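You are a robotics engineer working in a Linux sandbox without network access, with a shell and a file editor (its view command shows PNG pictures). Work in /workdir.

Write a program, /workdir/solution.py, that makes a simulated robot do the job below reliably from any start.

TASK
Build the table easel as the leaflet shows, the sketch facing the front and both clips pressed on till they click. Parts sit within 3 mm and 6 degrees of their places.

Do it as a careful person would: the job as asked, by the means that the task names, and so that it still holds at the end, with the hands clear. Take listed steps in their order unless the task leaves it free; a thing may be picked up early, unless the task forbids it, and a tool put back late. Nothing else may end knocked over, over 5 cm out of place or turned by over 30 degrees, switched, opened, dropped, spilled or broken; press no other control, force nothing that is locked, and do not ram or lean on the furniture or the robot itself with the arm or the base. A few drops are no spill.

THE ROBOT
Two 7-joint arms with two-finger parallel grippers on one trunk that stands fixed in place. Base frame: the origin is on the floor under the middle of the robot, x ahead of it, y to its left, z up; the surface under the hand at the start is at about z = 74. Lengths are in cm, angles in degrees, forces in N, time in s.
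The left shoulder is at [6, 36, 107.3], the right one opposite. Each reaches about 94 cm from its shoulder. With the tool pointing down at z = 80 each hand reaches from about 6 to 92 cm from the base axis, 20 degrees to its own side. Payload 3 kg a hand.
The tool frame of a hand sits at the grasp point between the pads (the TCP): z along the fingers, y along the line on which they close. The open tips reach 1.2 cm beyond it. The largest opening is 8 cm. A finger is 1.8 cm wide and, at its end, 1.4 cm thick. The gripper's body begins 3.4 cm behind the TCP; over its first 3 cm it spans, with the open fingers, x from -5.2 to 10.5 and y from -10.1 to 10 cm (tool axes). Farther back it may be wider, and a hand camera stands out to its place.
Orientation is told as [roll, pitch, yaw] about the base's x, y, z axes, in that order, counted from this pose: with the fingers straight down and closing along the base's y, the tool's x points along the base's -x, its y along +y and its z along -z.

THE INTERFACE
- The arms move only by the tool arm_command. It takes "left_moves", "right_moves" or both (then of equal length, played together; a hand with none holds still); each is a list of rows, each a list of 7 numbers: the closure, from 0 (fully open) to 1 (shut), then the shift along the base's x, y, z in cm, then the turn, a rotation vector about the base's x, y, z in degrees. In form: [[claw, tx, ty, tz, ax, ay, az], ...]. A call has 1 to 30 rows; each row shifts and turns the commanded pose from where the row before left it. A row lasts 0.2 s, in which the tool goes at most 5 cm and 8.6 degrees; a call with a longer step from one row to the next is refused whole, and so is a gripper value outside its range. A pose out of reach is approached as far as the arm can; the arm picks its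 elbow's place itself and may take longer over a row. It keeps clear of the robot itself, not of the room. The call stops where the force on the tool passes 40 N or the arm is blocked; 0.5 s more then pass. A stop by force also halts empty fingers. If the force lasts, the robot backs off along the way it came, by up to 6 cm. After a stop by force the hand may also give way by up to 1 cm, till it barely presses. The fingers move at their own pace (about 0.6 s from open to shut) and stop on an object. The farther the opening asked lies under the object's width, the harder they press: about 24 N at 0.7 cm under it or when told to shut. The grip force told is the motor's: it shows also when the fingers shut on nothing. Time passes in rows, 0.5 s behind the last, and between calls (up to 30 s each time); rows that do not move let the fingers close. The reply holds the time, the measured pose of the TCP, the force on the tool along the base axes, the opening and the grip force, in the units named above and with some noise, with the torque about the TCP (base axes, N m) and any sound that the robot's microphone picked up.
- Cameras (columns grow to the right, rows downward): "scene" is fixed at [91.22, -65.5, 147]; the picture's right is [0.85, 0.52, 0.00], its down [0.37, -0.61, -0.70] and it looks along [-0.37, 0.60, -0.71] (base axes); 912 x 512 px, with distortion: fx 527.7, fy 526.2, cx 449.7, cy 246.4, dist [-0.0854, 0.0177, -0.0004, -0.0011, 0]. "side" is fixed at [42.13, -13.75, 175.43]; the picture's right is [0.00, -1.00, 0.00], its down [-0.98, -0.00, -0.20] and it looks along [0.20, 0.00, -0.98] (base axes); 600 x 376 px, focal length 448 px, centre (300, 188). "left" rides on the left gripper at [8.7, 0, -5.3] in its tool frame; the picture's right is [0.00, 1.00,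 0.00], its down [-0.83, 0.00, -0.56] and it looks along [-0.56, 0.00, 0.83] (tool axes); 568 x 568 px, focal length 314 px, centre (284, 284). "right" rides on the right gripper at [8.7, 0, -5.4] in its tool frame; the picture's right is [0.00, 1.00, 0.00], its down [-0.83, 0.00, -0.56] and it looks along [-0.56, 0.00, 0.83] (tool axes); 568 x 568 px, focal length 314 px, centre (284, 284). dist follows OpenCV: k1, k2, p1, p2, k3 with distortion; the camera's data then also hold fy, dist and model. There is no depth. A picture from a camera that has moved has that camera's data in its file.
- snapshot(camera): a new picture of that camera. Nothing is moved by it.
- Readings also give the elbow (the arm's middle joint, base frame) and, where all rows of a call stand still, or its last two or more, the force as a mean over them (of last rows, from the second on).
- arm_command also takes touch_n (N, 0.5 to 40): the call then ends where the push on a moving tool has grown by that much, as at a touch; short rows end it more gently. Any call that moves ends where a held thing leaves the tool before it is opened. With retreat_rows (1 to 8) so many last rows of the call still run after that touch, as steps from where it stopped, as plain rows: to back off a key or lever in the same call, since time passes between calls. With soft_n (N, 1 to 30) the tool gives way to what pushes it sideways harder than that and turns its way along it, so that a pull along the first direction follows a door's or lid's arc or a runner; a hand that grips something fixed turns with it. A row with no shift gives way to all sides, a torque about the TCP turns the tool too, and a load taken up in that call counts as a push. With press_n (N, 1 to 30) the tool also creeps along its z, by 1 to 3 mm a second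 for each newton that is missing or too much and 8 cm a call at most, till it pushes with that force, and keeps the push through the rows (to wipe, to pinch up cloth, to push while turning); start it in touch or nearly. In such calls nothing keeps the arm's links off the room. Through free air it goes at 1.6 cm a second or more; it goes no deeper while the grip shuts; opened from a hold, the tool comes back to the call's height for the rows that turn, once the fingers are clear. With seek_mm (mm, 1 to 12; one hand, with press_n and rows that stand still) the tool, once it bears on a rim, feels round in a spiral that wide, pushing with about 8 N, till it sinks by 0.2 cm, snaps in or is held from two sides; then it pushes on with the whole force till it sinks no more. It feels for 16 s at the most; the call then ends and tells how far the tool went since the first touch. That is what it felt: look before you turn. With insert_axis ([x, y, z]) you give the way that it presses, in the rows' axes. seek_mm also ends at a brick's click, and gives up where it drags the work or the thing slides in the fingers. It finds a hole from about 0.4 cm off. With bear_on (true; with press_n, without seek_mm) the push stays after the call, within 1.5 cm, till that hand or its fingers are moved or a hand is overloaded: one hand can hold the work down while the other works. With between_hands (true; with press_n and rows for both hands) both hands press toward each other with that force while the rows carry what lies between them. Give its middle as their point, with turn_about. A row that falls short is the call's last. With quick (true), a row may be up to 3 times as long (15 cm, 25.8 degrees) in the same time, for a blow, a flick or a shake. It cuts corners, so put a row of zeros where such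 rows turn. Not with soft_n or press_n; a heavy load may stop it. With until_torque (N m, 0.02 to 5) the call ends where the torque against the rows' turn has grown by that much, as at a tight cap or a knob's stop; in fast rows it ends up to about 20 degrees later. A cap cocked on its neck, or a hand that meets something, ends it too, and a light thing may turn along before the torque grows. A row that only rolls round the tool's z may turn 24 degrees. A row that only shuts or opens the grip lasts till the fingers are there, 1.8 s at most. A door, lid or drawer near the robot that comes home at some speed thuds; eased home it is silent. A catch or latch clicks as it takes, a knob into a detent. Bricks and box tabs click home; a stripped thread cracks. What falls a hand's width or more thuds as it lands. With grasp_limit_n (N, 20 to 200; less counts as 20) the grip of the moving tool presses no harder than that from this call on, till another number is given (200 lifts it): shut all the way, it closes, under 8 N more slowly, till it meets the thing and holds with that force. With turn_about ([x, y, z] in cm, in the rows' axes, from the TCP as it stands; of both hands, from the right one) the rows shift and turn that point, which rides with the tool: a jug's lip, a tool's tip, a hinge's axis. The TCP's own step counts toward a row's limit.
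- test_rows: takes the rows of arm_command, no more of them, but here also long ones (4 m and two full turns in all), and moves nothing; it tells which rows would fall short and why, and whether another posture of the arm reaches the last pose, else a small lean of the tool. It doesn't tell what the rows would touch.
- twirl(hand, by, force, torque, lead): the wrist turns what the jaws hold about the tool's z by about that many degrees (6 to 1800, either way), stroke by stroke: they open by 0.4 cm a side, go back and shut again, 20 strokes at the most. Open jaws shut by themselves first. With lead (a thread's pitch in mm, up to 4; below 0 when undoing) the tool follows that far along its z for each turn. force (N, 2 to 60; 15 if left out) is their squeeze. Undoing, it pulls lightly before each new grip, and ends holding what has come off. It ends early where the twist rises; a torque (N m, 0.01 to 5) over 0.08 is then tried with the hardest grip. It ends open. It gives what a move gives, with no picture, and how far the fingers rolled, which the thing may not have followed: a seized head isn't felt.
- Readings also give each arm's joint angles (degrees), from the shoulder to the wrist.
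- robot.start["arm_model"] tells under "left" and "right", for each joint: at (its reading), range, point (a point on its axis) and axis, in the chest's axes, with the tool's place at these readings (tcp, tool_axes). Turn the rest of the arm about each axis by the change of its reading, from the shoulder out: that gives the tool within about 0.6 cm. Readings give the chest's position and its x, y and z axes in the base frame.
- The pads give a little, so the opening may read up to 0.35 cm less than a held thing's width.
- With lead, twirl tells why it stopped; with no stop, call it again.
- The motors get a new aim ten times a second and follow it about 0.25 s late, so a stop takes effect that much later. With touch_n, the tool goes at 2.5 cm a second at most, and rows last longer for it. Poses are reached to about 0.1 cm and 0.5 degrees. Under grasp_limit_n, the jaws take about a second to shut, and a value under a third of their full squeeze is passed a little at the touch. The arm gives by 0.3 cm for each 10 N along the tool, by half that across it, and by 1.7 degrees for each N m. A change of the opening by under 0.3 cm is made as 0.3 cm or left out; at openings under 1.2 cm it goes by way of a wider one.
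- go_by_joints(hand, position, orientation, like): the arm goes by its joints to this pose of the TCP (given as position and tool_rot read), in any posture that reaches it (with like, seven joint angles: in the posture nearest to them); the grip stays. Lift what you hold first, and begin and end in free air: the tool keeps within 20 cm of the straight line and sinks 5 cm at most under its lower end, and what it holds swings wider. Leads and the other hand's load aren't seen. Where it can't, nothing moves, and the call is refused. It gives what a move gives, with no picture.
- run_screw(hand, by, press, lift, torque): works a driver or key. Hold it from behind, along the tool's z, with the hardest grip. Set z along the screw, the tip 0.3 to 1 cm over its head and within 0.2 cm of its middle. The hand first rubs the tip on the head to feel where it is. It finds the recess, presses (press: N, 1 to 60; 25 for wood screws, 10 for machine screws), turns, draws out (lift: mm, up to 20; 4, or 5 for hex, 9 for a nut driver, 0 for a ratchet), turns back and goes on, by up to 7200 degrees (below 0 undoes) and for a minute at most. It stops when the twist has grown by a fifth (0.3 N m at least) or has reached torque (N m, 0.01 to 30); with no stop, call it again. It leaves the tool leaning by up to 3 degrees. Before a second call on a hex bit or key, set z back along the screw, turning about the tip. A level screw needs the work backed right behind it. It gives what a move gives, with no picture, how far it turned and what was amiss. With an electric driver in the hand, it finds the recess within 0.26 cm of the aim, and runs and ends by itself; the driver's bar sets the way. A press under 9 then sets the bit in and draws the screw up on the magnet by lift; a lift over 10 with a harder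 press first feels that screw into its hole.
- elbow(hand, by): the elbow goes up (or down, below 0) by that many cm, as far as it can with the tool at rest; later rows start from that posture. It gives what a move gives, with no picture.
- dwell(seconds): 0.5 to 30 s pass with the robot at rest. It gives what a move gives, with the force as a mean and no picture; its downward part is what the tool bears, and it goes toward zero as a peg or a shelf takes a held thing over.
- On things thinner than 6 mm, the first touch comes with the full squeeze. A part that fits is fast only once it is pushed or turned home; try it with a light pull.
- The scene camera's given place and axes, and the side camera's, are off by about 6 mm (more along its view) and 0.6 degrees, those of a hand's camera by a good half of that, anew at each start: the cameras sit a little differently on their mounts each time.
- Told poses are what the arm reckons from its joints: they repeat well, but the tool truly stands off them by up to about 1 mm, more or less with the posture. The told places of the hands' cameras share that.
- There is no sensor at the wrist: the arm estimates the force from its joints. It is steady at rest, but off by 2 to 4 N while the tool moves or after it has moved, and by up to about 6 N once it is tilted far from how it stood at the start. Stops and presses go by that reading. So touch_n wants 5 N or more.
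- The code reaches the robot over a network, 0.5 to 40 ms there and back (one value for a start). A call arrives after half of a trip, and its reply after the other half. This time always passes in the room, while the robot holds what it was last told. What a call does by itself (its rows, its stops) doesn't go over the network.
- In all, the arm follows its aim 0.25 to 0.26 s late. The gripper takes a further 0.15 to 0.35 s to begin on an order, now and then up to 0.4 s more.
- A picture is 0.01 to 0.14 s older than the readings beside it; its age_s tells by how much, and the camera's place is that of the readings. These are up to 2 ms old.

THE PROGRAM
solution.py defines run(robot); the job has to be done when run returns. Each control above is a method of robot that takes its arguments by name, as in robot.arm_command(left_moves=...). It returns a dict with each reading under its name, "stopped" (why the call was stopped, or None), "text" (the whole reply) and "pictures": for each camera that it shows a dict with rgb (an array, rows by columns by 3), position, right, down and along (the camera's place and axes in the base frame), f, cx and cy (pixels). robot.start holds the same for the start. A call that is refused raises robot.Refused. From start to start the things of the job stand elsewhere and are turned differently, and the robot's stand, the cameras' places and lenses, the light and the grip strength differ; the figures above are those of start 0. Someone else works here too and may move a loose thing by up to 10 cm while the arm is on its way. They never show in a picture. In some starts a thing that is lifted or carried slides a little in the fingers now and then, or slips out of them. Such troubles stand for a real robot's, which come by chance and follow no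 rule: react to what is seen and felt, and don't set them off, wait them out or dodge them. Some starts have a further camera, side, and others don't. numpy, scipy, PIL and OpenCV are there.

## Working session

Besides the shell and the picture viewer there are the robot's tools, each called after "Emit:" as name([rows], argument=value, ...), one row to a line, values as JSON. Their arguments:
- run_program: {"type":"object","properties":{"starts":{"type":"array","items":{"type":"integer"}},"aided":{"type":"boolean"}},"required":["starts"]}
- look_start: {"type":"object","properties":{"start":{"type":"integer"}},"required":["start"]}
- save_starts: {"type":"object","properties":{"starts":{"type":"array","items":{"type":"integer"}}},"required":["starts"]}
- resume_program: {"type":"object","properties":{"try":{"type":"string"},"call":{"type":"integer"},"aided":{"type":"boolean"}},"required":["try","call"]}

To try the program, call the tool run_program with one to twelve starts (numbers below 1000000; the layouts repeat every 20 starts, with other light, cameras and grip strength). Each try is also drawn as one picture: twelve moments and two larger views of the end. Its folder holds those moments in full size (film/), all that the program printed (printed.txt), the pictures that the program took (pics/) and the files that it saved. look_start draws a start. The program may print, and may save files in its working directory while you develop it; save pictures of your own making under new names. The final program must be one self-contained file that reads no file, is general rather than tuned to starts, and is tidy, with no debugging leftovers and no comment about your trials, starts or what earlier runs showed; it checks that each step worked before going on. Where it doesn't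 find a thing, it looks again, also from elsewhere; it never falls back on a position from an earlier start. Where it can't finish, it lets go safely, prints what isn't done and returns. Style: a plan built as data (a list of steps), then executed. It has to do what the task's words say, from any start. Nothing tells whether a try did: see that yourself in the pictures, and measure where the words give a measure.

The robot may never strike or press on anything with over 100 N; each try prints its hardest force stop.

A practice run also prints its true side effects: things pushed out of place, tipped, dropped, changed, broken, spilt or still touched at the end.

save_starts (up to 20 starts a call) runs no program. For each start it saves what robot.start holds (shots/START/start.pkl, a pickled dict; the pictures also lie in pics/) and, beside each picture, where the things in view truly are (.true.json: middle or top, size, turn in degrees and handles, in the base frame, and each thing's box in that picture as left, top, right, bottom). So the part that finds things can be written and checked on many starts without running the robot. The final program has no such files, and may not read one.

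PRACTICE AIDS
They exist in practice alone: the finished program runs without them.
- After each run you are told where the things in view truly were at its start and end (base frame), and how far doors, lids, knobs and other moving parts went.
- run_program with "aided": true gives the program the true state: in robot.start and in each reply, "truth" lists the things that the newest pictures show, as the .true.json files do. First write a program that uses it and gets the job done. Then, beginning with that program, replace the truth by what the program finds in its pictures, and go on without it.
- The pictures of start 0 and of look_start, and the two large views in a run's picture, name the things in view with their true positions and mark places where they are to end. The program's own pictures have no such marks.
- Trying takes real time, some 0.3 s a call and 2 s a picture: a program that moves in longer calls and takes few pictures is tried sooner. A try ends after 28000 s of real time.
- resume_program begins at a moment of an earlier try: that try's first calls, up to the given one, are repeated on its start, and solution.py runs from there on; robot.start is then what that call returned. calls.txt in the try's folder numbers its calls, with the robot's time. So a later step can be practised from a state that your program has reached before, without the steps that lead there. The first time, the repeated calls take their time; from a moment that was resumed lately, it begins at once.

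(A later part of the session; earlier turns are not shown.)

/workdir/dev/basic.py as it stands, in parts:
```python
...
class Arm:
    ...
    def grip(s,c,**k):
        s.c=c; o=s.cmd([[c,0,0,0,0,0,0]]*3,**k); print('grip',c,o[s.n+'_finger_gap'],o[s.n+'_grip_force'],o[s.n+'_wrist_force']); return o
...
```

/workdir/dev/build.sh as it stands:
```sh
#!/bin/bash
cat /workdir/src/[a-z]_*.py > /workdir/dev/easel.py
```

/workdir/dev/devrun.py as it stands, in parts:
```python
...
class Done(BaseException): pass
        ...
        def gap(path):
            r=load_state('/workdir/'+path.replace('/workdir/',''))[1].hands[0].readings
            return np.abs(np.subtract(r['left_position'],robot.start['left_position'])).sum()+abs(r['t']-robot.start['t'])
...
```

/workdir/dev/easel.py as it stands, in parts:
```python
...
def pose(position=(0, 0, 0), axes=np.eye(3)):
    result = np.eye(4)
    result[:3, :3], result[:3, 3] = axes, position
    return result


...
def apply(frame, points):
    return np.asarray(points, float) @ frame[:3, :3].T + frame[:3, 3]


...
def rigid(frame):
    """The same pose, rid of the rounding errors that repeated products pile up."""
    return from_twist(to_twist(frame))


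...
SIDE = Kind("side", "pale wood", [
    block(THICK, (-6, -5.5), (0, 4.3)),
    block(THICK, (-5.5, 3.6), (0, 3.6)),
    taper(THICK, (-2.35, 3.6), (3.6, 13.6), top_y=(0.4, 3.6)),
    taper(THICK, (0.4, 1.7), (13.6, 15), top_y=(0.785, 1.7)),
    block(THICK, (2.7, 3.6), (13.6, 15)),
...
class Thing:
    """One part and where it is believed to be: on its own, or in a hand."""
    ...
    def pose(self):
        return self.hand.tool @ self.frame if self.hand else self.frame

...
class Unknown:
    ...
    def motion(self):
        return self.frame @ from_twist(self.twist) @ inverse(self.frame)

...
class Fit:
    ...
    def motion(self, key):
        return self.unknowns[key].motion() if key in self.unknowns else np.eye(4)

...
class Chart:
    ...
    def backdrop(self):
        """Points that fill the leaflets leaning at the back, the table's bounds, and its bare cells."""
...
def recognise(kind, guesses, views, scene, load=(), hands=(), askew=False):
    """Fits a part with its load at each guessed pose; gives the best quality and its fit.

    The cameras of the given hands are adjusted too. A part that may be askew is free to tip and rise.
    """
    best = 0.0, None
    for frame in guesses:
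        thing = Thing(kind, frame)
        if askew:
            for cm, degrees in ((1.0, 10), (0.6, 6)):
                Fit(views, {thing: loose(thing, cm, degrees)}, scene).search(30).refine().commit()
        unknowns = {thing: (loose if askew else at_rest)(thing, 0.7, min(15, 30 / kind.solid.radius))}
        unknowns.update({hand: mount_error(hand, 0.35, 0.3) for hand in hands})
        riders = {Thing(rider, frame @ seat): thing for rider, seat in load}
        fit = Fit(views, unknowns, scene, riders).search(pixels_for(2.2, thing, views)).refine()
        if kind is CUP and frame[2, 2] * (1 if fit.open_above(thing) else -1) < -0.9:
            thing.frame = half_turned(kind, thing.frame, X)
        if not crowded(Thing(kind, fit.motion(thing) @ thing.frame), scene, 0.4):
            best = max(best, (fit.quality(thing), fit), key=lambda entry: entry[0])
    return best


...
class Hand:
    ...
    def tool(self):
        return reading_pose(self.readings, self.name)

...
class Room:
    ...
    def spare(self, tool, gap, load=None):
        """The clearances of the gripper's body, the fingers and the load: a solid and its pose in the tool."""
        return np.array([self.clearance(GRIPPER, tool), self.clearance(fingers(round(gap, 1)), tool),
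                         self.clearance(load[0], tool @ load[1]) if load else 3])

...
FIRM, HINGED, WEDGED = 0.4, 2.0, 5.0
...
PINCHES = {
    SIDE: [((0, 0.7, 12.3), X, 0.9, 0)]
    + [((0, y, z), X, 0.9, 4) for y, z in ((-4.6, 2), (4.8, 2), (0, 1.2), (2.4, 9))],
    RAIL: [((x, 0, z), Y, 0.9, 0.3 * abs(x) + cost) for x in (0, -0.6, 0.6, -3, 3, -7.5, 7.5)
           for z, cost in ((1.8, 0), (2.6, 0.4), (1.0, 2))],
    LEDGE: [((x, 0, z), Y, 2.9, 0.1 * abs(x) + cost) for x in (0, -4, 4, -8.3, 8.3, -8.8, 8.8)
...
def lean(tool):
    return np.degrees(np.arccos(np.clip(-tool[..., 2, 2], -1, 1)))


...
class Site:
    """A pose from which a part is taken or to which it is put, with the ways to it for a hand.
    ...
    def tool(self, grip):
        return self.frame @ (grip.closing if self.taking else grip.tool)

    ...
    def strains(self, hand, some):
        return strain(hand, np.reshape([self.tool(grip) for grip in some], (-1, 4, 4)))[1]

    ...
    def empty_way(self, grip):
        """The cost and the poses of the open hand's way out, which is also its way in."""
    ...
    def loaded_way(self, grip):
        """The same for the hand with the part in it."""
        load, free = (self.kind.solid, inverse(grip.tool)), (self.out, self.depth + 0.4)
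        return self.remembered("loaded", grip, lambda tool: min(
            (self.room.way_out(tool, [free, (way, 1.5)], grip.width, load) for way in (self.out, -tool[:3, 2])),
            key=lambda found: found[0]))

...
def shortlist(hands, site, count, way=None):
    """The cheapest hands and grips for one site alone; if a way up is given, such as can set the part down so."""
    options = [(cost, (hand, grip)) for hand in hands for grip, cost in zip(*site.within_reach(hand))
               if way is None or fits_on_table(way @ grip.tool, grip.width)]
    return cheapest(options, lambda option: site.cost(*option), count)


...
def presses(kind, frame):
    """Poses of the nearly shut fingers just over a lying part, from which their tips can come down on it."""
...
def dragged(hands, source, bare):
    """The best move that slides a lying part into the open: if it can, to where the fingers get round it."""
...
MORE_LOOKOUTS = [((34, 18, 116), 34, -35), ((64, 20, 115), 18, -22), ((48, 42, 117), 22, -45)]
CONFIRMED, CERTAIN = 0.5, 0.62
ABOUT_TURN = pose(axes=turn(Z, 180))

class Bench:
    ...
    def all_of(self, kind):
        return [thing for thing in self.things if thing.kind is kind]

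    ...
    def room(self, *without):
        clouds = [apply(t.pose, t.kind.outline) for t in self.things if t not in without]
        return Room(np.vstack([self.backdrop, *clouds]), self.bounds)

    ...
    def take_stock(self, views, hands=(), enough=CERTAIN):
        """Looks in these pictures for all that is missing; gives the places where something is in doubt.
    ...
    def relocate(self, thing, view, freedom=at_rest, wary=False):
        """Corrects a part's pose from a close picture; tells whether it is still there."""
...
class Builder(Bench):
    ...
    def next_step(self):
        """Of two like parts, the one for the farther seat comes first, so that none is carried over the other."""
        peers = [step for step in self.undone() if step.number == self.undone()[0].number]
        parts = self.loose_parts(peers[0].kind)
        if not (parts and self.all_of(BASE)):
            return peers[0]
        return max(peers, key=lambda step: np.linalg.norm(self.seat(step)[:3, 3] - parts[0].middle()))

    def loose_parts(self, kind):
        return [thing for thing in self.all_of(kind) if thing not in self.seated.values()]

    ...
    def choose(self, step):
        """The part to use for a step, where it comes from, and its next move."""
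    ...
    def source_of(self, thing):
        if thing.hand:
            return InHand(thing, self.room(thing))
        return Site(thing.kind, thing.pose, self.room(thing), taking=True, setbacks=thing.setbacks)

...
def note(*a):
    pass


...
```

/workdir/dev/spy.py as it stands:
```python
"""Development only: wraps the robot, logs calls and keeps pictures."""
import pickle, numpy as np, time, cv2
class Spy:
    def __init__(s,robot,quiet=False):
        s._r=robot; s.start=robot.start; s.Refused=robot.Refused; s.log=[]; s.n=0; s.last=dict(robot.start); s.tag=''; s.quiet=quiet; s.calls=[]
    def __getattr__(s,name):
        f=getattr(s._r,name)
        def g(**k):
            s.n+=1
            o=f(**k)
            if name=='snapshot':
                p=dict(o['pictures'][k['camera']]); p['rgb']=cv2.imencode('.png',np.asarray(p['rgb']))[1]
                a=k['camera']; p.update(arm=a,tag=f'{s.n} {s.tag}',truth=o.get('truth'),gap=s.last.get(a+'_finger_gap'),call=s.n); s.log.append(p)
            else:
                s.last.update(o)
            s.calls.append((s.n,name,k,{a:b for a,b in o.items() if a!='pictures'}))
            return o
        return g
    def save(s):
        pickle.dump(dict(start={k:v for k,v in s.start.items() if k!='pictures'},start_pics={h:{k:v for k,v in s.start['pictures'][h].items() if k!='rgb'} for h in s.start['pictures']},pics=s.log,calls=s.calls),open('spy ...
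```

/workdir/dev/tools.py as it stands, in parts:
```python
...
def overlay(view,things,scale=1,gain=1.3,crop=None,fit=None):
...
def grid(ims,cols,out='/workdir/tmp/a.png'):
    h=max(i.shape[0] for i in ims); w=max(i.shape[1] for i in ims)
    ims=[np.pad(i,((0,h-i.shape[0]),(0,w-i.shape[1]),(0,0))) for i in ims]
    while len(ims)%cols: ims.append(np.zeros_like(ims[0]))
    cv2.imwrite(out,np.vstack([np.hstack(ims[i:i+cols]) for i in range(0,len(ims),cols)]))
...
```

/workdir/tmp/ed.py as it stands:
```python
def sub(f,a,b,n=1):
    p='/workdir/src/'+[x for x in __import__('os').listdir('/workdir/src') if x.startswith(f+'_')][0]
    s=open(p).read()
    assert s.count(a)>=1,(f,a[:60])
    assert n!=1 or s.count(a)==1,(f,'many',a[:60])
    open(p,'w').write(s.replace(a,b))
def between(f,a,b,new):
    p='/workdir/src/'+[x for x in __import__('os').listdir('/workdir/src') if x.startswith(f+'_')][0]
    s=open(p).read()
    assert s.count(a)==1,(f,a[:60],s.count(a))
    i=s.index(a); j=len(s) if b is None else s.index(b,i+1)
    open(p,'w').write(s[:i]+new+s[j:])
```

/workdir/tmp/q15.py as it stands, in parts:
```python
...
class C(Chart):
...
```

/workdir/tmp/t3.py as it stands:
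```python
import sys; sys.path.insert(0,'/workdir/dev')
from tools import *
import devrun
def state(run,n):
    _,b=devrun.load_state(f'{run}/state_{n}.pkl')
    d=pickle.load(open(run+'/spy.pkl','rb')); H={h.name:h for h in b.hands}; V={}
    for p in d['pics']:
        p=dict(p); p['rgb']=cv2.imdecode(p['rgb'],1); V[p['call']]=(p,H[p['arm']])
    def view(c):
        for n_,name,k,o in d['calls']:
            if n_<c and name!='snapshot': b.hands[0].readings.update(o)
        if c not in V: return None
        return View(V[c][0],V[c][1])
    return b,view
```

```bash
cd /workdir; grep -n "imencode" dev/*.py; cat > tmp/q17.py <<'E'
import sys; sys.path.insert(0,'/workdir/tmp')
from t3 import *
b,view=state('runs/051_start155',158)
t=b.loose_parts(SIDE)[0]; print(t.pose.round(2))
vs=[(c,view(c)) for c in range(122,164)]; vs=[(c,v) for c,v in vs if v is not None]; print([c for c,v in vs])
grid([overlay(v,[t],0.76,gain=1.8) for c,v in [vs[i] for i in (0,1,2,3,4,-1)]],3)
E
python3 tmp/q17.py; grep TRUE runs/051_start155/log.txt | tail -1 | cut -c1-900; cat src/d_fit.py
```

```text
dev/spy.py:12:                p=dict(o['pictures'][k['camera']]); p['rgb']=cv2.imencode('.png',np.asarray(p['rgb']))[1]
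[[  0.    -1.    -0.01  62.62]
 [ -0.01   0.01  -1.   -10.54]
 [  1.     0.    -0.01  74.96]
 [  0.     0.     0.     1.  ]]
[122, 127, 130, 133, 136, 141, 142, 145, 146, 149, 150, 153, 154, 157, 158, 163]
697 1146s TRUE les [0.06 -0.03 0.01] ris [-11.94 -0.03 0.01] lor [8.52 10.84 -2.53] tor [8.52 13.44 -12.93] lel [-18.98 19.24 -3.74] bob [-30.85 -5.82 -4.62] lec [-21.07 -0.97 -15.59] ric [-32.07 -0.97 -15.59] cuc [-29.04 -18.17 -0.85]


# ---------------------------------------------------------------------------- fitting edges

EDGE_ERROR = 0.012
TRUST = 2.0
# The shifts and turns that some parts are free to make in their seats. The others sway with the sides.
PLAY = {SIDE: ((0.05, 0.06, 0.04), (0.4, 2.0, 0.4)), BOARD: ((0.3, 0.2, 0.05), (1.0, 0.4, 0.4)),
        CLIP: ((0.3, 0.1, 0.06), 1.0)}


class Unknown:
    """A small motion of something about a frame, with the value and the spread expected of it."""

    def __init__(self, frame, shift, degrees, expected=np.zeros(6), start=np.zeros(6)):
        self.frame, self.expected, self.twist = frame, expected, start
        self.spread = np.r_[np.broadcast_to(shift, 3), np.radians(np.broadcast_to(degrees, 3))]

    def motion(self):
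        return self.frame @ from_twist(self.twist) @ inverse(self.frame)

    def plausible(self):
        return (np.abs(self.twist - self.expected) < 3.5 * self.spread).all()


def at_rest(thing, shift, degrees):
    """A part may have slid and turned on what it stands on; a thin one may lean in its slot."""
    if np.abs(thing.pose[2, :3]).max() < 0.985:
        return loose(thing, shift, degrees)
    if thing.pose[2, 2] < 0.5:
        return Unknown(pose(thing.middle()), (shift, shift, 0.05), (0.3, 0.3, degrees))
    leaning = np.where(thing.kind.solid.high[1::-1] < 0.7, min(degrees, 2), 0.12)
    return Unknown(thing.pose, (shift, shift, 0.04), (*leaning, degrees))


def in_fingers(thing, shift, degrees, start=np.zeros(6)):
    """A part may slide along the pads and turn about their middle, but it stays flat against them."""
    pads, rock = pose(0.3 * Z), thing.grip.rock
    flat = to_twist(inverse(thing.frame @ thing.grip.tool @ pads) @ pads) * (0, 1, 0, 1, 0, 1)
    return Unknown(pads, (shift, 0.1, shift), (rock, degrees, rock), flat + start, start)


def in_seat(thing, seat):
    """A part has a little play about its seat."""
    back = min((to_twist(inverse(thing.pose) @ seat @ twin) for twin in thing.kind.twins), key=np.linalg.norm)
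    sway = 0.05 + 0.02 * (seat[2, 3] - TABLE)
    return Unknown(thing.pose, *PLAY.get(thing.kind, ((sway, 0.06, 0.04), 0.4)), back)


def loose(thing, shift, degrees):
    return Unknown(pose(thing.middle(), thing.pose[:3, :3]), shift, degrees)


# For every point: how the unknowns move it, the offsets and strengths of the picture's edges near it, the
# pixels in a centimetre, the edge that it lies on, the direction in the part along which it measures,
# whether it lies within the part's outline, and whether it blurs together with another edge.
EdgePoints = namedtuple("EdgePoints", "slopes offsets strengths scale edges ways inner blurred")


def joined(rows):
    return EdgePoints(*map(np.concatenate, zip(*(points for _, points in rows)))) if rows else None


class Fit:
    """Moves things, and if asked the cameras, till their edges lie on those of the pictures.

    `unknowns` maps each thing, hand (for its camera's mount) or view (for the arm's error in
    that picture) to an Unknown. Things that ride on another one name it in `carried`.
    """

    def __init__(self, views, unknowns, scene, carried=None):
        self.views, self.unknowns, self.carried = views, unknowns, carried or {}
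        self.things = [key for key in unknowns if isinstance(key, Thing)]
        self.things += [thing for thing in self.carried if thing not in unknowns]
        self.scene = list(dict.fromkeys(self.things + list(scene)))
        self.columns = {key: slice(6 * i, 6 * i + 6) for i, key in enumerate(unknowns)}
        self.spread = np.concatenate([u.spread for u in unknowns.values()] + [[]])

    def motion(self, key):
        return self.unknowns[key].motion() if key in self.unknowns else np.eye(4)

    def frames(self, view):
        """The tool's frame and the world's, as this view's camera has them."""
        tool = inverse(self.motion(view.hand) @ view.hand.mount)
        return tool, tool @ inverse(view.tool @ self.motion(view))

    def parent(self, thing, view):
        """The frame in which a thing's pose is kept, as this view's camera has it."""
        tool, world = self.frames(view)
        if thing.hand:
            return tool if thing.hand is view.hand else world @ view.partner_tool
        return world @ self.motion(self.carried.get(thing))

    def seen_pose(self, thing, view):
        return self.parent(thing, view) @ self.motion(thing) @ thing.frame

    def slopes(self, thing, view, points, pull):
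        """How each unknown moves the picture of these points along `pull`."""
        tool, world = self.frames(view)
        movers = [(thing, self.parent(thing, view), 1), (view.hand, tool, -1)]
        if thing.hand is not view.hand:
            movers += [(view, tool, -1), (self.carried.get(thing), world, 1)]
        slopes = np.zeros((len(points), len(self.spread)))
        for key, parent, sign in movers:
            if key in self.unknowns:
                frame = parent @ self.unknowns[key].frame
                arm = points - apply(frame, self.unknowns[key].twist[:3])
                slopes[:, self.columns[key]] = sign * np.c_[pull @ frame[:3, :3],
                                                            np.cross(arm, pull) @ frame[:3, :3]]
        return slopes

    def hiders(self, view):
        tool, world = self.frames(view)
        return [(thing.kind.solid, self.seen_pose(thing, view)) for thing in self.scene] + [
            (PALM, tool), (view.fingers, tool), (GRIPPER, world @ view.partner_tool),
            (view.partner_fingers, world @ view.partner_tool)]

    def visible(self, view, points):
        """Which of these points, given in the camera's frame, are in the picture and not hidden."""
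        keep = (points[:, 2] > 2) & view.contains(view.project(points))
        keep[keep] = first_hit(self.hiders(view), points[keep]) > 0.997
        return keep

    def samples(self, view, thing, spacing):
        """Visible points on a thing's edges: place, pixel, edge normal in the picture, edge number."""
        ends = apply(self.seen_pose(thing, view), thing.kind.edges)
        numbers = np.flatnonzero(ends[:, :, 2].max(1) > 2)
        ends = ends[numbers]
        lengths = np.linalg.norm(np.diff(view.project(ends), axis=1)[:, 0], axis=1)
        counts = np.clip((lengths - 2) / spacing, 0, 60).round().astype(int)
        edge = np.repeat(np.arange(len(ends)), counts)
        part = (np.arange(len(edge)) - np.repeat(counts.cumsum() - counts, counts) + 1) / (counts[edge] + 1)
        way = ends[edge, 1] - ends[edge, 0]
        points = ends[edge, 0] + part[:, None] * way
        pixels = view.project(points)
        along = unit(view.project(points + 1e-3 * way) - pixels)
        keep = self.visible(view, points)
        return points[keep], pixels[keep], along[keep] @ [[0, 1], [-1, 0]], numbers[edge[keep]]

    def measure(self, reach, spacing, only_sharp=False):
        """The edge points of each thing in each picture."""
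        rows = []
        for view in self.views:
            for thing in self.things:
                points, pixels, normals, edges = self.samples(view, thing, spacing)
                blurred = too_near(pixels, normals)
                keep = ~(blurred & only_sharp)
                points, pixels, normals, edges = points[keep], pixels[keep], normals[keep], edges[keep]
                if len(points) < 3:
                    continue
                pull = np.c_[normals, -(normals * points[:, :2]).sum(1) / points[:, 2]] * view.f / points[:, 2:]
                frame = self.seen_pose(thing, view)
                inside = [np.isfinite(thing.kind.solid.hit(
                    inverse(frame)[:3, 3], view.rays(pixels + side * normals) @ frame[:3, :3])) for side in (-2, 2)]
                offsets, strengths = view.edges_near(pixels, normals, reach, thing.kind.colour, inside)
                scale, ways = np.linalg.norm(pull, axis=1), unit(pull) @ frame[:3, :3]
                offsets -= (scale * thing.kind.inset(edges, ways))[:, None]
                rows.append((thing, EdgePoints(self.slopes(thing, view, points, pull), offsets, strengths,
                                               scale, edges, ways, inside[0] & inside[1], blurred[keep])))
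        return rows

    def twists(self):
        return np.concatenate([u.twist for u in self.unknowns.values()])

    def step(self, change):
        for key, unknown in self.unknowns.items():
            unknown.twist = unknown.twist + change[self.columns[key]]

    def settle(self, data, change, widths):
        """Robust least squares from `change` on, each point drawn to its best edge nearby.

        The points of one edge may all be a little out together, as its look depends on the light.
        """
        slopes, offsets, strengths, scale, edges = data[:5]
        rows, firsts = np.arange(len(slopes)), np.flatnonzero(np.diff(edges, prepend=-1))
        twists = np.concatenate([u.twist - u.expected for u in self.unknowns.values()])
        for width in widths:
            misses = offsets - (slopes @ change)[:, None]
            weights = strengths * np.exp(-0.5 * (misses / width) ** 2)
            best = weights.argmax(1)
            weight = TRUST * weights[rows, best] / max(width, 1.0) ** 2
            both, bias = np.c_[slopes, offsets[rows, best]], EDGE_ERROR * scale
            common = np.add.reduceat(both * (weight * bias)[:, None], firsts)
            sums = (both.T * weight) @ both - (common.T / (1 + np.add.reduceat(weight * bias ** 2, firsts))) @ common
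            normal = sums[:-1, :-1] + np.diag(self.spread ** -2)
            change = np.linalg.solve(normal, sums[:-1, -1] - twists / self.spread ** 2)
        return change, weights[rows, best].sum() - 0.5 * (((twists + change) / self.spread) ** 2).sum()

    def search(self, reach):
        """Tries many motions within the expected spread and takes the best."""
        data = joined(self.measure(reach, 7))
        if data is None:
            return self
        slopes, offsets, strengths = data[:3]
        width = max(1.5, reach / 9)
        table = (strengths[:, :, None] * np.exp(
            -0.5 * ((offsets[:, :, None] - np.arange(-reach - 1, reach + 2)) / width) ** 2)).max(1)
        table[:, [0, -1]] = 0
        trials = np.random.default_rng(0).normal(size=(2500, len(self.spread))) * self.spread
        trials[0] = 0
        cells = (np.clip(np.rint(some @ slopes.T) + reach + 1, 0, 2 * reach + 2) for some in np.split(trials, 25))
        scores = np.concatenate([table[np.arange(len(table)), some.astype(int)].sum(1) for some in cells])
        seeds = trials[np.r_[0, np.argsort(-scores)[:14]]]
        widths = np.geomspace(1.5 * width, 1.1, 8)
        self.step(max((self.settle(data, seed, widths) for seed in seeds), key=lambda found: found[1])[0])
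        return self

    def refine(self, rounds=((6, 2.5), (4, 1.2))):
        for reach, width in rounds:
            data = joined(self.measure(reach, 4, only_sharp=True))
            if data is not None:
                self.step(self.settle(data, np.zeros(len(self.spread)), np.geomspace(width, 0.8, 5))[0])
        return self

    def support(self, wary=True, inner=1.0):
        """For each thing, the share of its edge points that the pictures confirm, and their number.

        If wary, the edges across each axis count on their own too: a bar's long edges can't outvote its ends.
        `inner` is how much it counts that an edge between two faces of the thing doesn't show.
        """
        rows, result = self.measure(4, 4), dict.fromkeys(self.things, (0.0, 0))
        for thing in self.things:
            data = joined([row for row in rows if row[0] is thing])
            if data is not None:
                near = np.abs(data.offsets) < np.where(data.blurred, 1.8, 1.2)[:, None]
                found = (data.strengths * near).max(1) > 0.25
                weights = data.ways ** 2 * (np.where(data.inner & ~found, inner, 1) / (1 + data.blurred))[:, None]
                overall = found @ weights.sum(1) / weights.sum()
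                by_axis = (found @ weights + 6 * overall) / (weights.sum(0) + 6)
                result[thing] = min(overall, by_axis.min() + 0.2 if wary else 1), (1 - data.blurred / 2).sum()
        return result

    def colouring(self, thing):
        """How well the pictures show a thing's own colours on its faces, from 0 to 1."""
        kind, total, weight = thing.kind, 0.0, 1e-9
        for view in self.views:
            frame = self.seen_pose(thing, view)
            points = apply(frame, kind.skin)
            area = -(kind.skin_normals @ frame[:3, :3].T * unit(points)).sum(1) / (points ** 2).sum(1)
            keep = np.flatnonzero(area > 0)
            keep = keep[self.visible(view, points[keep])]
            if len(keep):
                pixels = view.project(points[keep])[None]
                (own,), (paper,) = view.likeness(kind.colour, pixels), view.likeness("paper", pixels)
                total += np.where(kind.papered[keep], paper, own) @ area[keep]
                weight += area[keep].sum()
        return total / weight

    def open_above(self, cup):
        """Whether a standing cup's top looks darker than its walls. Edges hardly tell its mouth from its bottom."""
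        walls, darker = CUP.skin[np.abs(CUP.skin[:, :2]).max(1) > 1.79], 0.0
        top = np.array(list(itertools.product((-0.8, 0, 0.8), (-0.8, 0, 0.8), [3 + 3.02 * np.sign(cup.pose[2, 2])])))
        for view in self.views:
            frame = self.seen_pose(cup, view)
            seen = [points[self.visible(view, points)] for points in (apply(frame, walls), apply(frame, top))]
            if min(map(len, seen)) > 3 and abs(frame[:3, 2] @ unit(frame[:3, 3])) < 0.94:
                wall, end = (np.log(sample(view.rgb, view.project(points)[None]) + 8).mean() for points in seen)
                darker += wall - end
        return darker >= 0

    def quality(self, thing):
        share, count = self.support()[thing]
        return share * count / (count + 4) * self.colouring(thing)

    def commit(self):
        for thing in self.things:
            thing.frame = rigid(self.motion(self.carried.get(thing)) @ self.motion(thing) @ thing.frame)
        for key, unknown in self.unknowns.items():
            if isinstance(key, View):
                key.tool = key.tool @ unknown.motion()
            elif not isinstance(key, Thing):
                key.mount = unknown.motion() @ key.mount
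            unknown.twist = np.zeros(6)
        return self


def too_near(pixels, normals, apart=3.5):
    """Which points have another, parallel edge so near that the two blur together."""
    blurred = np.zeros(len(pixels), bool)
    if len(pixels):
        i, j = cKDTree(pixels).query_pairs(apart + 1.5, output_type="ndarray").T
        across = np.abs(((pixels[i] - pixels[j]) * normals[i]).sum(1))
        pairs = (np.abs((normals[i] * normals[j]).sum(1)) > 0.9) & (across > 0.7) & (across < apart)
        blurred[i[pairs]] = blurred[j[pairs]] = True
    return blurred
```

View /workdir/tmp/a.png

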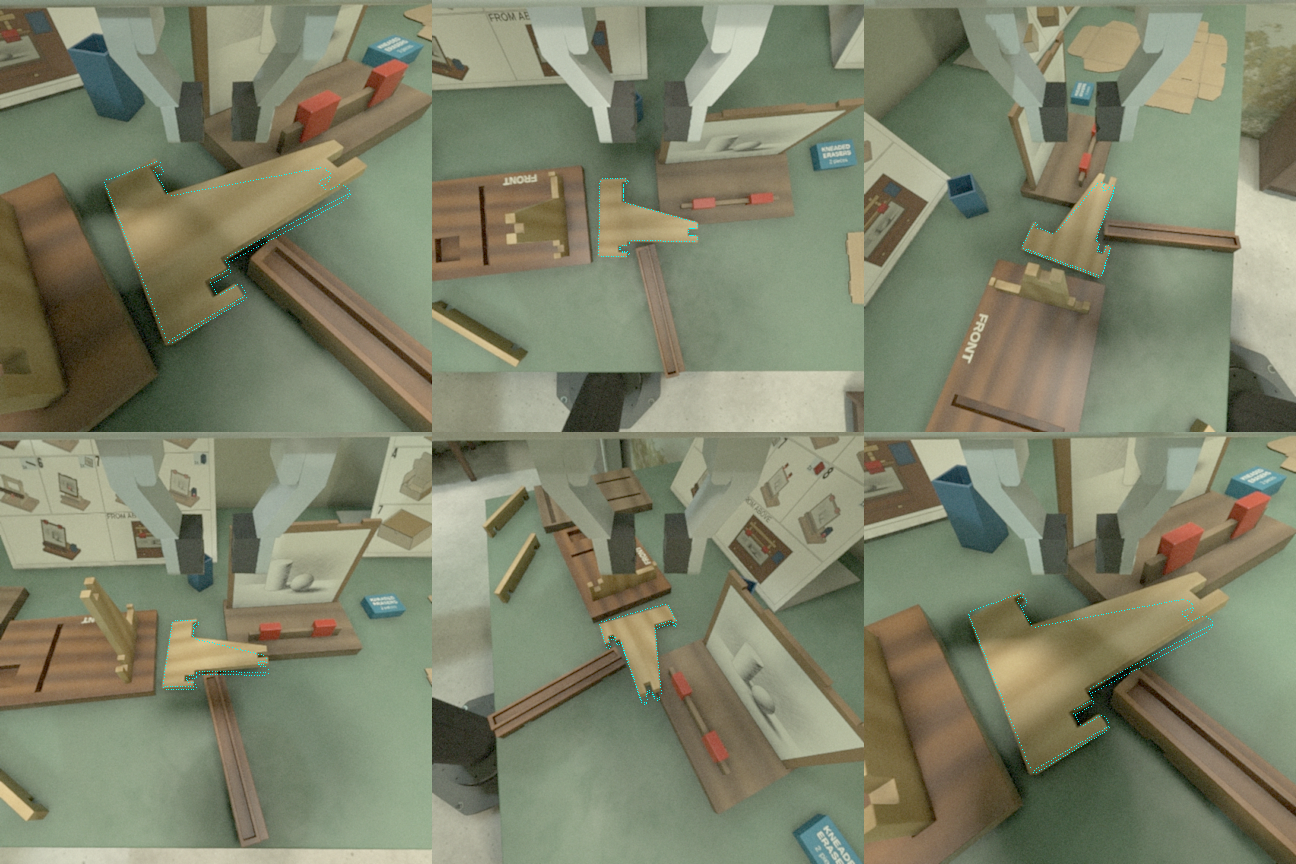

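```bash
cd /workdir; cat > tmp/edit19.py <<'E'
from ed import *
sub('i','''        best = 0.0, None
        for guesses, askew in self.guesses(kind, views, former):
            found = recognise(kind, guesses, views, self.things, load, hands, askew)
            best = found if found[0] > best[0] else best
            note("seeking", kind.name, len(guesses), askew, best[0])
            if best[0] > CERTAIN or (best[0] > CONFIRMED and kind not in PINCHES):
                break
        return best
''','''        best, so_far, enough = (0.0, None), [], CONFIRMED
        for guesses, askew in self.guesses(kind, views, former):
            quality, fit = recognise(kind, guesses + so_far * askew, views, self.things, load, hands, askew)
            if quality > best[0] + 0.04 * askew:
                best, so_far = (quality, fit), [fit.result(fit.things[0])]
                enough = CONFIRMED if kind not in PINCHES else CERTAIN if so_far[0][2, 2] > 0.99 else BEYOND_DOUBT
            note("seeking", kind.name, len(guesses), askew, best[0])
            if best[0] > enough:
                break
        return best
''')
sub('i','''CONFIRMED, CERTAIN = 0.5, 0.62
''','''# Qualities of a fit. The highest is asked of a fallen part, which may be propped up and still look nearly flat.
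CONFIRMED, CERTAIN, BEYOND_DOUBT = 0.5, 0.62, 0.78
''')
sub('d','''    def commit(self):
        for thing in self.things:
            thing.frame = rigid(self.motion(self.carried.get(thing)) @ self.motion(thing) @ thing.frame)
''','''    def result(self, thing):
        return rigid(self.motion(self.carried.get(thing)) @ self.motion(thing) @ thing.frame)

    def commit(self):
        for thing in self.things:
            thing.frame = self.result(thing)
''')
sub('e','Thing(kind, fit.motion(thing) @ thing.frame)','Thing(kind, fit.result(thing))')
E
cd tmp && python3 edit19.py; cd ..; dev/build.sh; cat > tmp/q18.py <<'E'
import sys,time; sys.path.insert(0,'/workdir/tmp')
from t3 import *
easel.note=lambda *a: print(*map(devrun.fmt,a))
b,view=state('runs/051_start155',78)
t=[t for t in b.all_of(SIDE) if t.pose[2,2]<.5][0]; b.things.remove(t); b.last_places[SIDE]=np.array([62.7,-5,85.])
vs=[v for v in map(view,range(38,79)) if v is not None]; print(len(vs))
t0=time.time(); b.take_stock(vs); print(time.time()-t0)
t=b.things[-1]; print(t.pose.round(2))
for n,(b2,_) in ((117,state('runs/051_start155',117)),):
    u=b2.loose_parts(SIDE)[0]; u.frame=t.frame
    step=b2.next_step(); t0=time.time(); th,src,m=b2.choose(step); print(m.action,m.hand.name,m.grip.tool[:3,3].round(1),lean(m.site.tool(m.grip)),time.time()-t0)
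E
python3 tmp/q18.py
cat > tmp/q16.py <<'E'
import sys; sys.path.insert(0,'/workdir/tmp')
from q15 import *
for f in sorted(glob.glob('tmp/charts/*.pkl'),key=lambda f:int(f.split('start')[1][:-4])%20):
    n=os.path.basename(f)[:-4]
    if n=='045_start78': continue
    c=C(n); xs,ys=c.cells[:,0,0],c.cells[0,:,1]; _,B,_=c.backdrop()
    out=[]
    for G in (c.d['T']-c.d['P'],c.d['T']):
        a=-ndimage.gaussian_filter1d(G[:,ys<B.left].mean(1),1.5,order=1)*(xs>B.front+52)
        i=a.argmax(); q=a.copy(); q[max(0,i-6):i+7]=0
        out+=[round(xs[i]-B.front,1),round(q.max()/a[i],2)]
    print(n,B.front.round(1),(B.wall-B.front).round(1),*out)
E
python3 tmp/q16.py
```

```text
14
seeking side 4 False 0.02
seeking side 14 False 0.63
seeking side 4 True 0.94
found side 0.94 [62.52 -17.82 76.07] [0.98 0 0.22]
5.889987230300903
[[  0.    -1.    -0.02  62.64]
 [  0.22   0.02  -0.98 -10.5 ]
 [  0.98  -0.     0.22  74.43]
 [  0.     0.     0.     1.  ]]
049_start100 39.2 70.0 69.6 0.3 70.0 0.46
051_start180 39.2 70.0 70.0 0.34 69.6 0.33
049_start101 28.8 71.2 70.0 0.16 70.0 0.08
051_start181 28.8 70.4 70.0 0.24 70.0 0.29
051_start182 34.0 70.1 69.6 0.78 70.0 0.57
047_start82 34.0 73.2 73.2 0.63 69.2 1.0
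049_start143 44.0 70.0 69.6 0.37 70.0 0.17
047_start83 44.0 71.2 66.0 0.65 66.0 0.24
048_start103 44.0 70.8 64.4 0.72 64.8 0.85
049_start123 44.0 70.0 70.0 0.5 70.0 0.34
050_start163 44.0 70.4 70.0 0.23 70.4 0.38
047_start84 29.2 82.4 69.6 0.83 69.6 0.85
050_start164 28.8 74.0 70.0 0.3 70.0 0.32
048_start105 24.0 73.2 69.6 0.58 70.0 0.28
047_start85 24.0 71.2 70.0 0.22 70.0 0.12
047_start86 34.0 74.4 74.4 0.85 69.6 0.75
050_start166 34.0 80.0 69.6 1.0 69.6 0.56
050_start167 24.0 80.0 70.0 0.32 70.0 0.18
047_start87 24.0 80.0 70.0 0.67 70.0 0.66
051_start167 24.0 80.0 70.0 0.31 70.0 0.18
051_start168 44.0 69.6 69.6 0.74 70.0 0.81
050_start168 44.0 69.6 70.0 0.7 70.0 0.81
047_start88 44.0 68.4 63.2 0.29 61.2 0.82
042_start68 44.0 70.4 70.8 0.38 71.2 0.93
047_start89 29.2 78.0 84.0 0.8 70.0 0.6
042_start69 28.8 72.8 70.0 0.44 70.0 0.35
050_start169 28.8 71.6 70.0 0.48 70.0 0.28
051_start170 24.0 79.0 70.0 0.39 70.0 0.33
048_start110 24.0 76.8 69.6 0.92 69.6 0.86
047_start90 24.0 72.0 70.0 0.46 70.0 0.47
049_start130 24.0 70.0 70.0 0.33 70.0 0.22
042_start70 24.0 74.0 70.0 0.32 70.0 0.18
047_start91 44.0 68.4 60.4 0.26 60.4 0.49
042_start71 44.0 70.0 70.0 0.45 70.0 0.38
051_start171 44.0 70.0 69.6 0.82 69.6 0.62
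048_start111 44.0 65.5 57.2 0.67 62.8 0.76
047_start92 34.0 70.0 70.0 0.89 59.2 0.99
051_start172 34.0 70.4 70.0 0.13 70.0 0.1
050_start152 34.0 70.4 70.0 0.36 70.0 0.32
042_start72 34.0 70.4 70.0 0.52 70.0 0.3
050_start153 28.8 70.8 70.4 0.4 70.4 0.18
042_start73 29.2 70.0 69.6 0.74 69.6 0.72
047_start93 28.8 70.4 70.0 0.46 70.4 0.62
048_start94 28.8 73.9 70.0 0.32 70.4 0.32
042_start74 28.8 81.2 70.0 0.54 70.4 0.36
050_start154 29.2 75.1 70.0 0.34 70.0 0.18
048_start95 38.8 76.4 69.6 0.66 69.6 0.59
042_start75 39.2 75.2 74.8 0.09 74.8 0.28
051_start155 39.2 72.9 55.6 0.8 55.6 0.99
049_start116 29.2 70.1 70.0 0.2 70.0 0.27
048_start96 28.8 73.9 70.0 0.51 70.0 0.37
042_start76 29.2 70.0 69.6 0.24 69.6 0.41
051_start176 28.8 72.0 70.0 0.43 70.0 0.24
051_start157 39.2 71.6 69.6 0.43 69.6 0.36
048_start97 38.8 76.4 52.8 0.54 67.2 0.91
042_start77 38.8 76.4 56.8 0.82 66.0 0.52
050_start157 38.8 72.0 70.0 0.48 70.4 0.57
043_start78 34.0 70.0 70.0 0.11 70.0 0.23
042_start78 34.0 78.8 78.4 0.33 78.4 0.45
049_start98 34.0 71.6 70.0 0.21 69.6 0.19
050_start158 34.0 74.4 69.6 0.39 69.6 0.3
042_start79 24.0 82.0 70.0 0.79 70.0 0.61
051_start179 24.0 72.8 70.0 0.4 70.0 0.24
049_start99 24.0 73.2 70.0 0.32 70.0 0.19Traceback (most recent call last):
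  File "/workdir/tmp/q18.py", line 11, in <module>
    step=b2.next_step(); t0=time.time(); th,src,m=b2.choose(step); print(m.action,m.hand.name,m.grip.tool[:3,3].round(1),lean(m.site.tool(m.grip)),time.time()-t0)
                                                  ~~~~~~~~~^^^^^^
  File "/workdir/dev/easel.py", line 2102, in choose
    raise Trouble(f"no grip leads from where the {step.kind.name} is to its seat")
easel.Trouble: no grip leads from where the side is to its seat
```

```bash
cd /workdir; grep -n "encode\|jpg\|png" dev/devrun.py dev/spy.py; cat > tmp/q19.py <<'E'
import sys,time; sys.path.insert(0,'/workdir/tmp')
from t3 import *
b,view=state('runs/051_start155',117)
t=b.loose_parts(SIDE)[0]; t.frame=rigid(np.array([[0,-1,-0.02,62.64],[0.22,0.02,-0.98,-10.5],[0.98,0,0.22,74.43],[0,0,0,1]]))
v=view(122); b.relocate(t,v,loose); print(t.pose.round(3)); pickle.dump(t.frame,open('tmp/f155.pkl','wb'))
for hold in (FIRM,WEDGED):
    src=Site(t.kind,t.pose,b.room(t),taking=True,hold=hold)
    print('hold',hold)
    for c,(h,g) in shortlist(b.hands,src,8): print(round(c,1),h.name,g.tool[:3,3].round(1),g.width,round(lean(src.tool(g))), src.room.spare(src.tool(g),src.gap(g)).round(2))
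    rows=[(src.room.spare(src.tool(g),src.gap(g)).round(2),g) for g in src.grips if lean(src.tool(g))<62]
    rows.sort(key=lambda r:-min(r[0][0]-.3,r[0][1]-.12))
    for sp,g in rows[:8]: print('  ',sp,g.tool[:3,3].round(1),g.width,g.slack,round(lean(src.tool(g))),src.empty_way(g)[0],src.loaded_way(g)[0],[round(src.strains(h,[g])[0],1) for h in b.hands])
src=b.source_of(t)
print(len(presses(t.kind,t.pose)), apply(t.pose,t.kind.solid.corners)[:,2].min(),apply(t.pose,t.kind.solid.corners)[:,2].max())
print(dragged(b.hands,src,b.bare))
E
python3 tmp/q19.py
```

```text
dev/spy.py:12:                p=dict(o['pictures'][k['camera']]); p['rgb']=cv2.imencode('.png',np.asarray(p['rgb']))[1]
[[  0.006  -1.     -0.013  62.61 ]
 [  0.212   0.014  -0.977 -10.457]
 [  0.977   0.003   0.212  74.484]
 [  0.      0.      0.      1.   ]]
hold 0.4
   [ 0.2  -0.46  3.  ] [1.2 5.5 2.3] 4.6 1.6 43 inf inf [np.float64(2.1), np.float64(3.6)]
   [ 0.2  -0.47  3.  ] [1.2 5.5 2.3] 4.6 1.6 49 inf inf [np.float64(2.6), np.float64(4.5)]
   [-0.3  -0.46  3.  ] [1.2 5.4 2.3] 4.6 1.6 36 inf inf [np.float64(1.5), np.float64(2.3)]
   [-0.3  -0.53  3.  ] [1.2 5.4 2.3] 4.6 0.7 36 inf inf [np.float64(1.5), np.float64(2.3)]
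   [ 0.2  -0.53  3.  ] [1.2 5.5 2.3] 4.6 0.7 43 inf inf [np.float64(2.1), np.float64(3.6)]
   [ 0.2  -0.53  3.  ] [1.2 5.5 2.3] 4.6 0.7 49 inf inf [np.float64(2.6), np.float64(4.5)]
   [-0.5  -0.46  3.  ] [1.2 5.4 2.3] 4.6 1.6 36 inf inf [np.float64(1.5), np.float64(inf)]
   [-0.5  -0.53  3.  ] [1.2 5.4 2.3] 4.6 0.7 36 inf inf [np.float64(1.5), np.float64(inf)]
hold 5.0
   [0.17 0.02 3.  ] [ 1.2  1.7 11.3] 4.0969999999999995 1.6 36 inf inf [np.float64(inf), np.float64(1.3)]
   [0.17 0.02 3.  ] [ 1.2  1.7 11.3] 4.0969999999999995 1.6 36 inf inf [np.float64(inf), np.float64(1.3)]
   [0.17 0.02 3.  ] [ 1.2  1.7 11.3] 4.0969999999999995 0.7 36 inf inf [np.float64(inf), np.float64(1.3)]
   [0.17 0.02 3.  ] [ 1.2  1.7 11.3] 4.0969999999999995 0.7 36 inf inf [np.float64(inf), np.float64(1.3)]
   [0.17 0.11 3.  ] [ 1.2  1.7 11.3] 4.0969999999999995 1.6 30 inf inf [np.float64(inf), np.float64(0.8)]
   [0.17 0.11 3.  ] [ 1.2  1.7 11.3] 4.0969999999999995 1.6 30 inf inf [np.float64(inf), np.float64(0.8)]
   [0.17 0.11 3.  ] [ 1.2  1.7 11.3] 4.0969999999999995 0.7 30 inf inf [np.float64(inf), np.float64(0.8)]
   [0.17 0.11 3.  ] [ 1.2  1.7 11.3] 4.0969999999999995 0.7 30 inf inf [np.float64(inf), np.float64(0.8)]
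480 74.02334311283408 78.11274385740008
[]
```

```bash
cd /workdir; head -50 tmp/mc.py; cat dev/devrun.py; cat tmp/q10.py | head -40
```

```text
"""Offline: random fallen poses, then the planner's moves with ideal effects."""
import os; os.environ['OMP_NUM_THREADS']=os.environ['OPENBLAS_NUM_THREADS']='1'
import sys,glob,re,time,copy; sys.path.insert(0,'/workdir/tmp')
from diag import *
import devrun
def cases(kind):
    out=[]
    for f in sorted(glob.glob('runs/03[467]_*/log.txt')):
        seen=set()
        for l in open(f):
            w=l.split()
            if len(w)>3 and w[2]=='====' and w[-1]==kind and tuple(w[3:]) not in seen:
                seen.add(tuple(w[3:])); out.append(f.replace('log.txt',f'state_{w[0]}.pkl'))
    return out
def make(kind,seed):
    rng=np.random.default_rng(seed); C=cases(kind); f=C[rng.integers(len(C))]
    b=devrun.load_state(f)[1]; step=b.next_step(); parts=b.loose_parts(step.kind)
    for o in parts[1:]: o.ignore=True
    t=parts[0]; room=b.room(t); ways=resting(t.kind); way=ways[rng.integers(len(ways))]
    if way[2,2]>0.5 and rng.random()<0.7: way=ways[1]
    b.bare=np.vstack([b.bare,apply(t.pose,t.kind.skin)[:,:2]]) if t.pose[2,3]<74.2 else b.bare
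    bare=cKDTree(b.bare)
    for i in range(3000):
        p=t.middle()+rng.uniform(0,0.6)*(b.seat(step)[:3,3]-t.middle())+rng.normal(size=3)*(4+i/150)
        fr=pose((*p[:2],TABLE),turn(Z,rng.uniform(0,360)))@way
        if room.clearance(t.kind.solid,shifted(fr,0.3*Z))>0.1 and bare.query(apply(fr,t.kind.skin[::5])[:,:2])[0].max()<3.0 and not crowded(Thing(t.kind,fr),[o for o in b.things if o is not t],0): break
    else: return None
    t.frame=fr; t.hand=None
    own=b.loose_parts; b.loose_parts=lambda k:[x for x in own(k) if not hasattr(x,'ignore')]
    for h in b.hands:
        tool=pose((36,56*h.outward,113),TOOL_DOWN); h.readings[h.name+'_position']=tool[:3,3]; h.readings[h.name+'_tool_rot']=[0,0,0]
    return f,b,step,t
def play(b,step,t):
    acts=[]
    for i in range(5):
        try: _,src,m=b.choose(step)
        except Trouble: return acts+['FAIL']
        acts.append(m.action+('*' if m.grip.rock>1 else '')+f'({m.grip.width:.1f})')
        if m.action=='put in': return acts
        if m.action=='hand over':
            h=m.hand.partner; tool=m.site.tool(m.onward)
            h.readings[h.name+'_position']=tool[:3,3]; h.readings[h.name+'_tool_rot']=Rotation.from_matrix(tool[:3,:3]@TOOL_DOWN).as_euler('xyz',degrees=True)
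            t.hand,t.grip,t.frame=h,m.onward,inverse(m.onward.tool)
        else: t.hand,t.frame=None,settled(t.kind,m.site.frame); acts[-1]+=str(t.frame[2,:3].round().astype(int))
    return acts+['LOOP']
if __name__=='__main__':
    for kind in sys.argv[1].split(','):
        for seed in (range(int(sys.argv[2]),int(sys.argv[3])) if len(sys.argv)>3 else map(int,sys.argv[2].split(','))):
            c=make(kind,seed)
            if c:
import sys,time,traceback,pickle,glob; sys.path.insert(0,'/workdir/dev')
import easel, numpy as np
from spy import Spy
def fmt(a):
    if isinstance(a,np.ndarray): return '['+' '.join(fmt(x) for x in a)+']'
    if isinstance(a,(float,np.floating)):
        s=f'{a:.2f}'.rstrip('0').rstrip('.'); return '0' if s in('-0','') else s
    if isinstance(a,(tuple,list)): return '('+' '.join(fmt(x) for x in a)+')'
    return str(a)
KINDS={k.name:k for k in easel.KIT}
class P(pickle.Pickler):
    def persistent_id(s,o):
        if isinstance(o,easel.Kind): return o.name
        if isinstance(o,Spy): return 'robot'
        if isinstance(o,easel.View): return 'none'
class U(pickle.Unpickler):
    def persistent_load(s,p): return s.robot if p=='robot' else None if p=='none' else KINDS[p]
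def load_state(path,robot=None):
    u=U(open(path,'rb')); u.robot=robot; n,b=u.load()
    b.hands[0].partner,b.hands[1].partner=b.hands[::-1]
    for h in b.hands: h.clicked=False
    b.__dict__.setdefault('pressed_on',set()); b.__dict__.setdefault('dead_ends',0); b.__dict__.setdefault('last_places',{}); b.__dict__.setdefault('last_built',[])
    b.__dict__.setdefault('found_free',{})
    if 'bounds' not in b.__dict__:
        col=np.round(b.bare[:,1]/.4); b.bounds=easel.Bounds(np.median([b.bare[col==c,0].min() for c in np.unique(col)]),np.percentile(b.bare[:,1],99.5),b.wall)
    for t in b.things: t.__dict__.setdefault('setbacks',[])
    return n,b
class Done(BaseException): pass
NAMES={'easel side':'side','cross rail':'rail','pencil ledge':'ledge','drawing board':'board','board clip':'clip','stump cup':'cup'}
def true_end(robot,note):
    things={}
    for p in robot.log[-8:]:
        t=p['truth']
        if not t: continue
        for x in (t['things'] if isinstance(t,dict) else t): things[x['name'],tuple(np.round(x['centre'],0))]=x
    if not things: return
    base=[x for x in things.values() if x['name']=='easel base'][0]
    B=robot.builder.base.pose
    T=easel.pose(np.array(base['centre'])-[0,0,1],B[:3,:3]); out=[]
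    for step in easel.PLAN:
        want=easel.apply(step.seat,step.kind.solid.middle)
        c=[easel.apply(easel.inverse(T),x['centre'])-want for x in things.values() if NAMES.get(x['name'])==step.kind.name]
        if c: out+=[step.name[:2]+step.kind.name[0],min(c,key=np.linalg.norm)]
    note('TRUE',*out)
def run(robot,f=None,state=None,until=None,most=999,fallen=False,scene=None):
    if state and ',' in state:
        def gap(path):
            r=load_state('/workdir/'+path.replace('/workdir/',''))[1].hands[0].readings
            return np.abs(np.subtract(r['left_position'],robot.start['left_position'])).sum()+abs(r['t']-robot.start['t'])
        state='/workdir/'+min(state.split(','),key=gap).replace('/workdir/','')
    robot=Spy(robot); log=open('log.txt','w'); t0=time.time()
    easel.print=lambda *a:(note('PRINT',*a),a[0].startswith('Look') or print(*a))
    def note(*a):
        log.write(f'{robot.n} {robot.last["t"]:.0f}s '+' '.join(fmt(x) for x in a)+'\n'); log.flush()
    easel.note=note
    do=easel.Builder.advance; count=[]
    def logged(self,step,*a):
        self.hands[0].readings.pop('pictures',None)
        count.append(1)
        if step.name==until or len(count)>most: raise Done
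        note('====',step.name); P(open(f'state_{robot.n}.pkl','wb')).dump((robot.n,self)); robot.builder=self
        return do(self,step,*a)
    easel.Builder.advance=logged
    if state:
        robot.n,b=load_state(state,robot)
        robot.last.update(b.hands[0].readings)
        for t in b.things: t.frame=easel.rigid(t.frame)
        def init(self,r): self.__dict__.update(b.__dict__)
        easel.Builder.__init__=init
        survey=easel.Builder.survey; first=[1]
        easel.Builder.survey=lambda self,*a:(first.pop() if first else survey(self,*a))
        if fallen:  # resumed just after a slip that happened in the earlier try
            t,_,m=b.choose(b.next_step()); t.hand,t.grip,t.frame=m.hand,m.grip,easel.inverse(m.grip.tool); b.in_work=t
            b.hands[0].readings.update(robot.start); robot.last.update(robot.start); robot.n=fallen
            for h in b.hands: h.aim=h.tool; h.closure=1.0 if h is m.hand else 1-h.gap/8
            def again(self): raise easel.Trouble('resumed')
            easel.Builder.survey=again
        if scene:
            import scen
            def setup(self):
                robot.builder=self; getattr(scen,scene[0])(self,*scene[1:])
            easel.Builder.survey=setup
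    try: (f or easel.run)(robot)
    except Done: pass
    except Exception: note(traceback.format_exc()); print(traceback.format_exc()[-300:])
    finally:
        try: true_end(robot,note)
        except Exception as e: note('no truth',e)
        note('real',time.time()-t0); robot.save()
import glob,pickle,re,os,sys,numpy as np
sys.path.insert(0,'/workdir/dev'); import devrun,easel
nruns=0
for r in sorted(glob.glob('runs/0[2-5]*_start*')):
    if not os.path.exists(r+'/log.txt') or not os.path.exists(r+'/spy.pkl'): continue
    L=open(r+'/log.txt').read().split('\n')
    if not any('found base' in l for l in L[:8]): continue
    nruns+=1
    ev=[i for i,l in enumerate(L) if ' TROUBLE ' in l and ('left the tool' in l or 'slipped' in l)]
    if not ev: continue
    d=pickle.load(open(r+'/spy.pkl','rb')); C={c[0]:c for c in d['calls']}
    end=[l for l in L if 'PRINT' in l][-1].split('PRINT')[1][:30]
    try:
        st=sorted(glob.glob(r+'/state_*.pkl'))[0]; b=devrun.load_state(st)[1]; front=b.bounds.front
    except Exception as e: front=np.nan
    for i in ev:
        n=int(L[i].split()[0]); way=[l for l in L[:i] if ' way ' in l][-1]
        g=[l for l in L[:i] if ' gripped ' in l][-1]
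        h='left' if re.search(r'(in|over|down|hoist) left',way) else 'right'
        m=re.search(r'\((\w+) hand',L[i]); h=m.group(1) if m else h
        while n in C and C[n][1]!='arm_command': n-=1
        if n not in C: continue
        o=C[n][3]; p=o[h+'_position']
        row=re.search(r'row (\d+)',L[i])
        print(r[5:].replace('_start','/'),' '.join(way.split()[3:6])[:18].ljust(18),np.round(p).astype(int),'inl',round(p[0]-front) if front==front else '?','dt',round(o['t']-float(g.split()[1][:-1])),'dn',n-int(g.split()[0]),'row',row and row.group(1),'/',len(list(C[n][2].values())[0]),'F',g.split()[4],end)
print(nruns)
```

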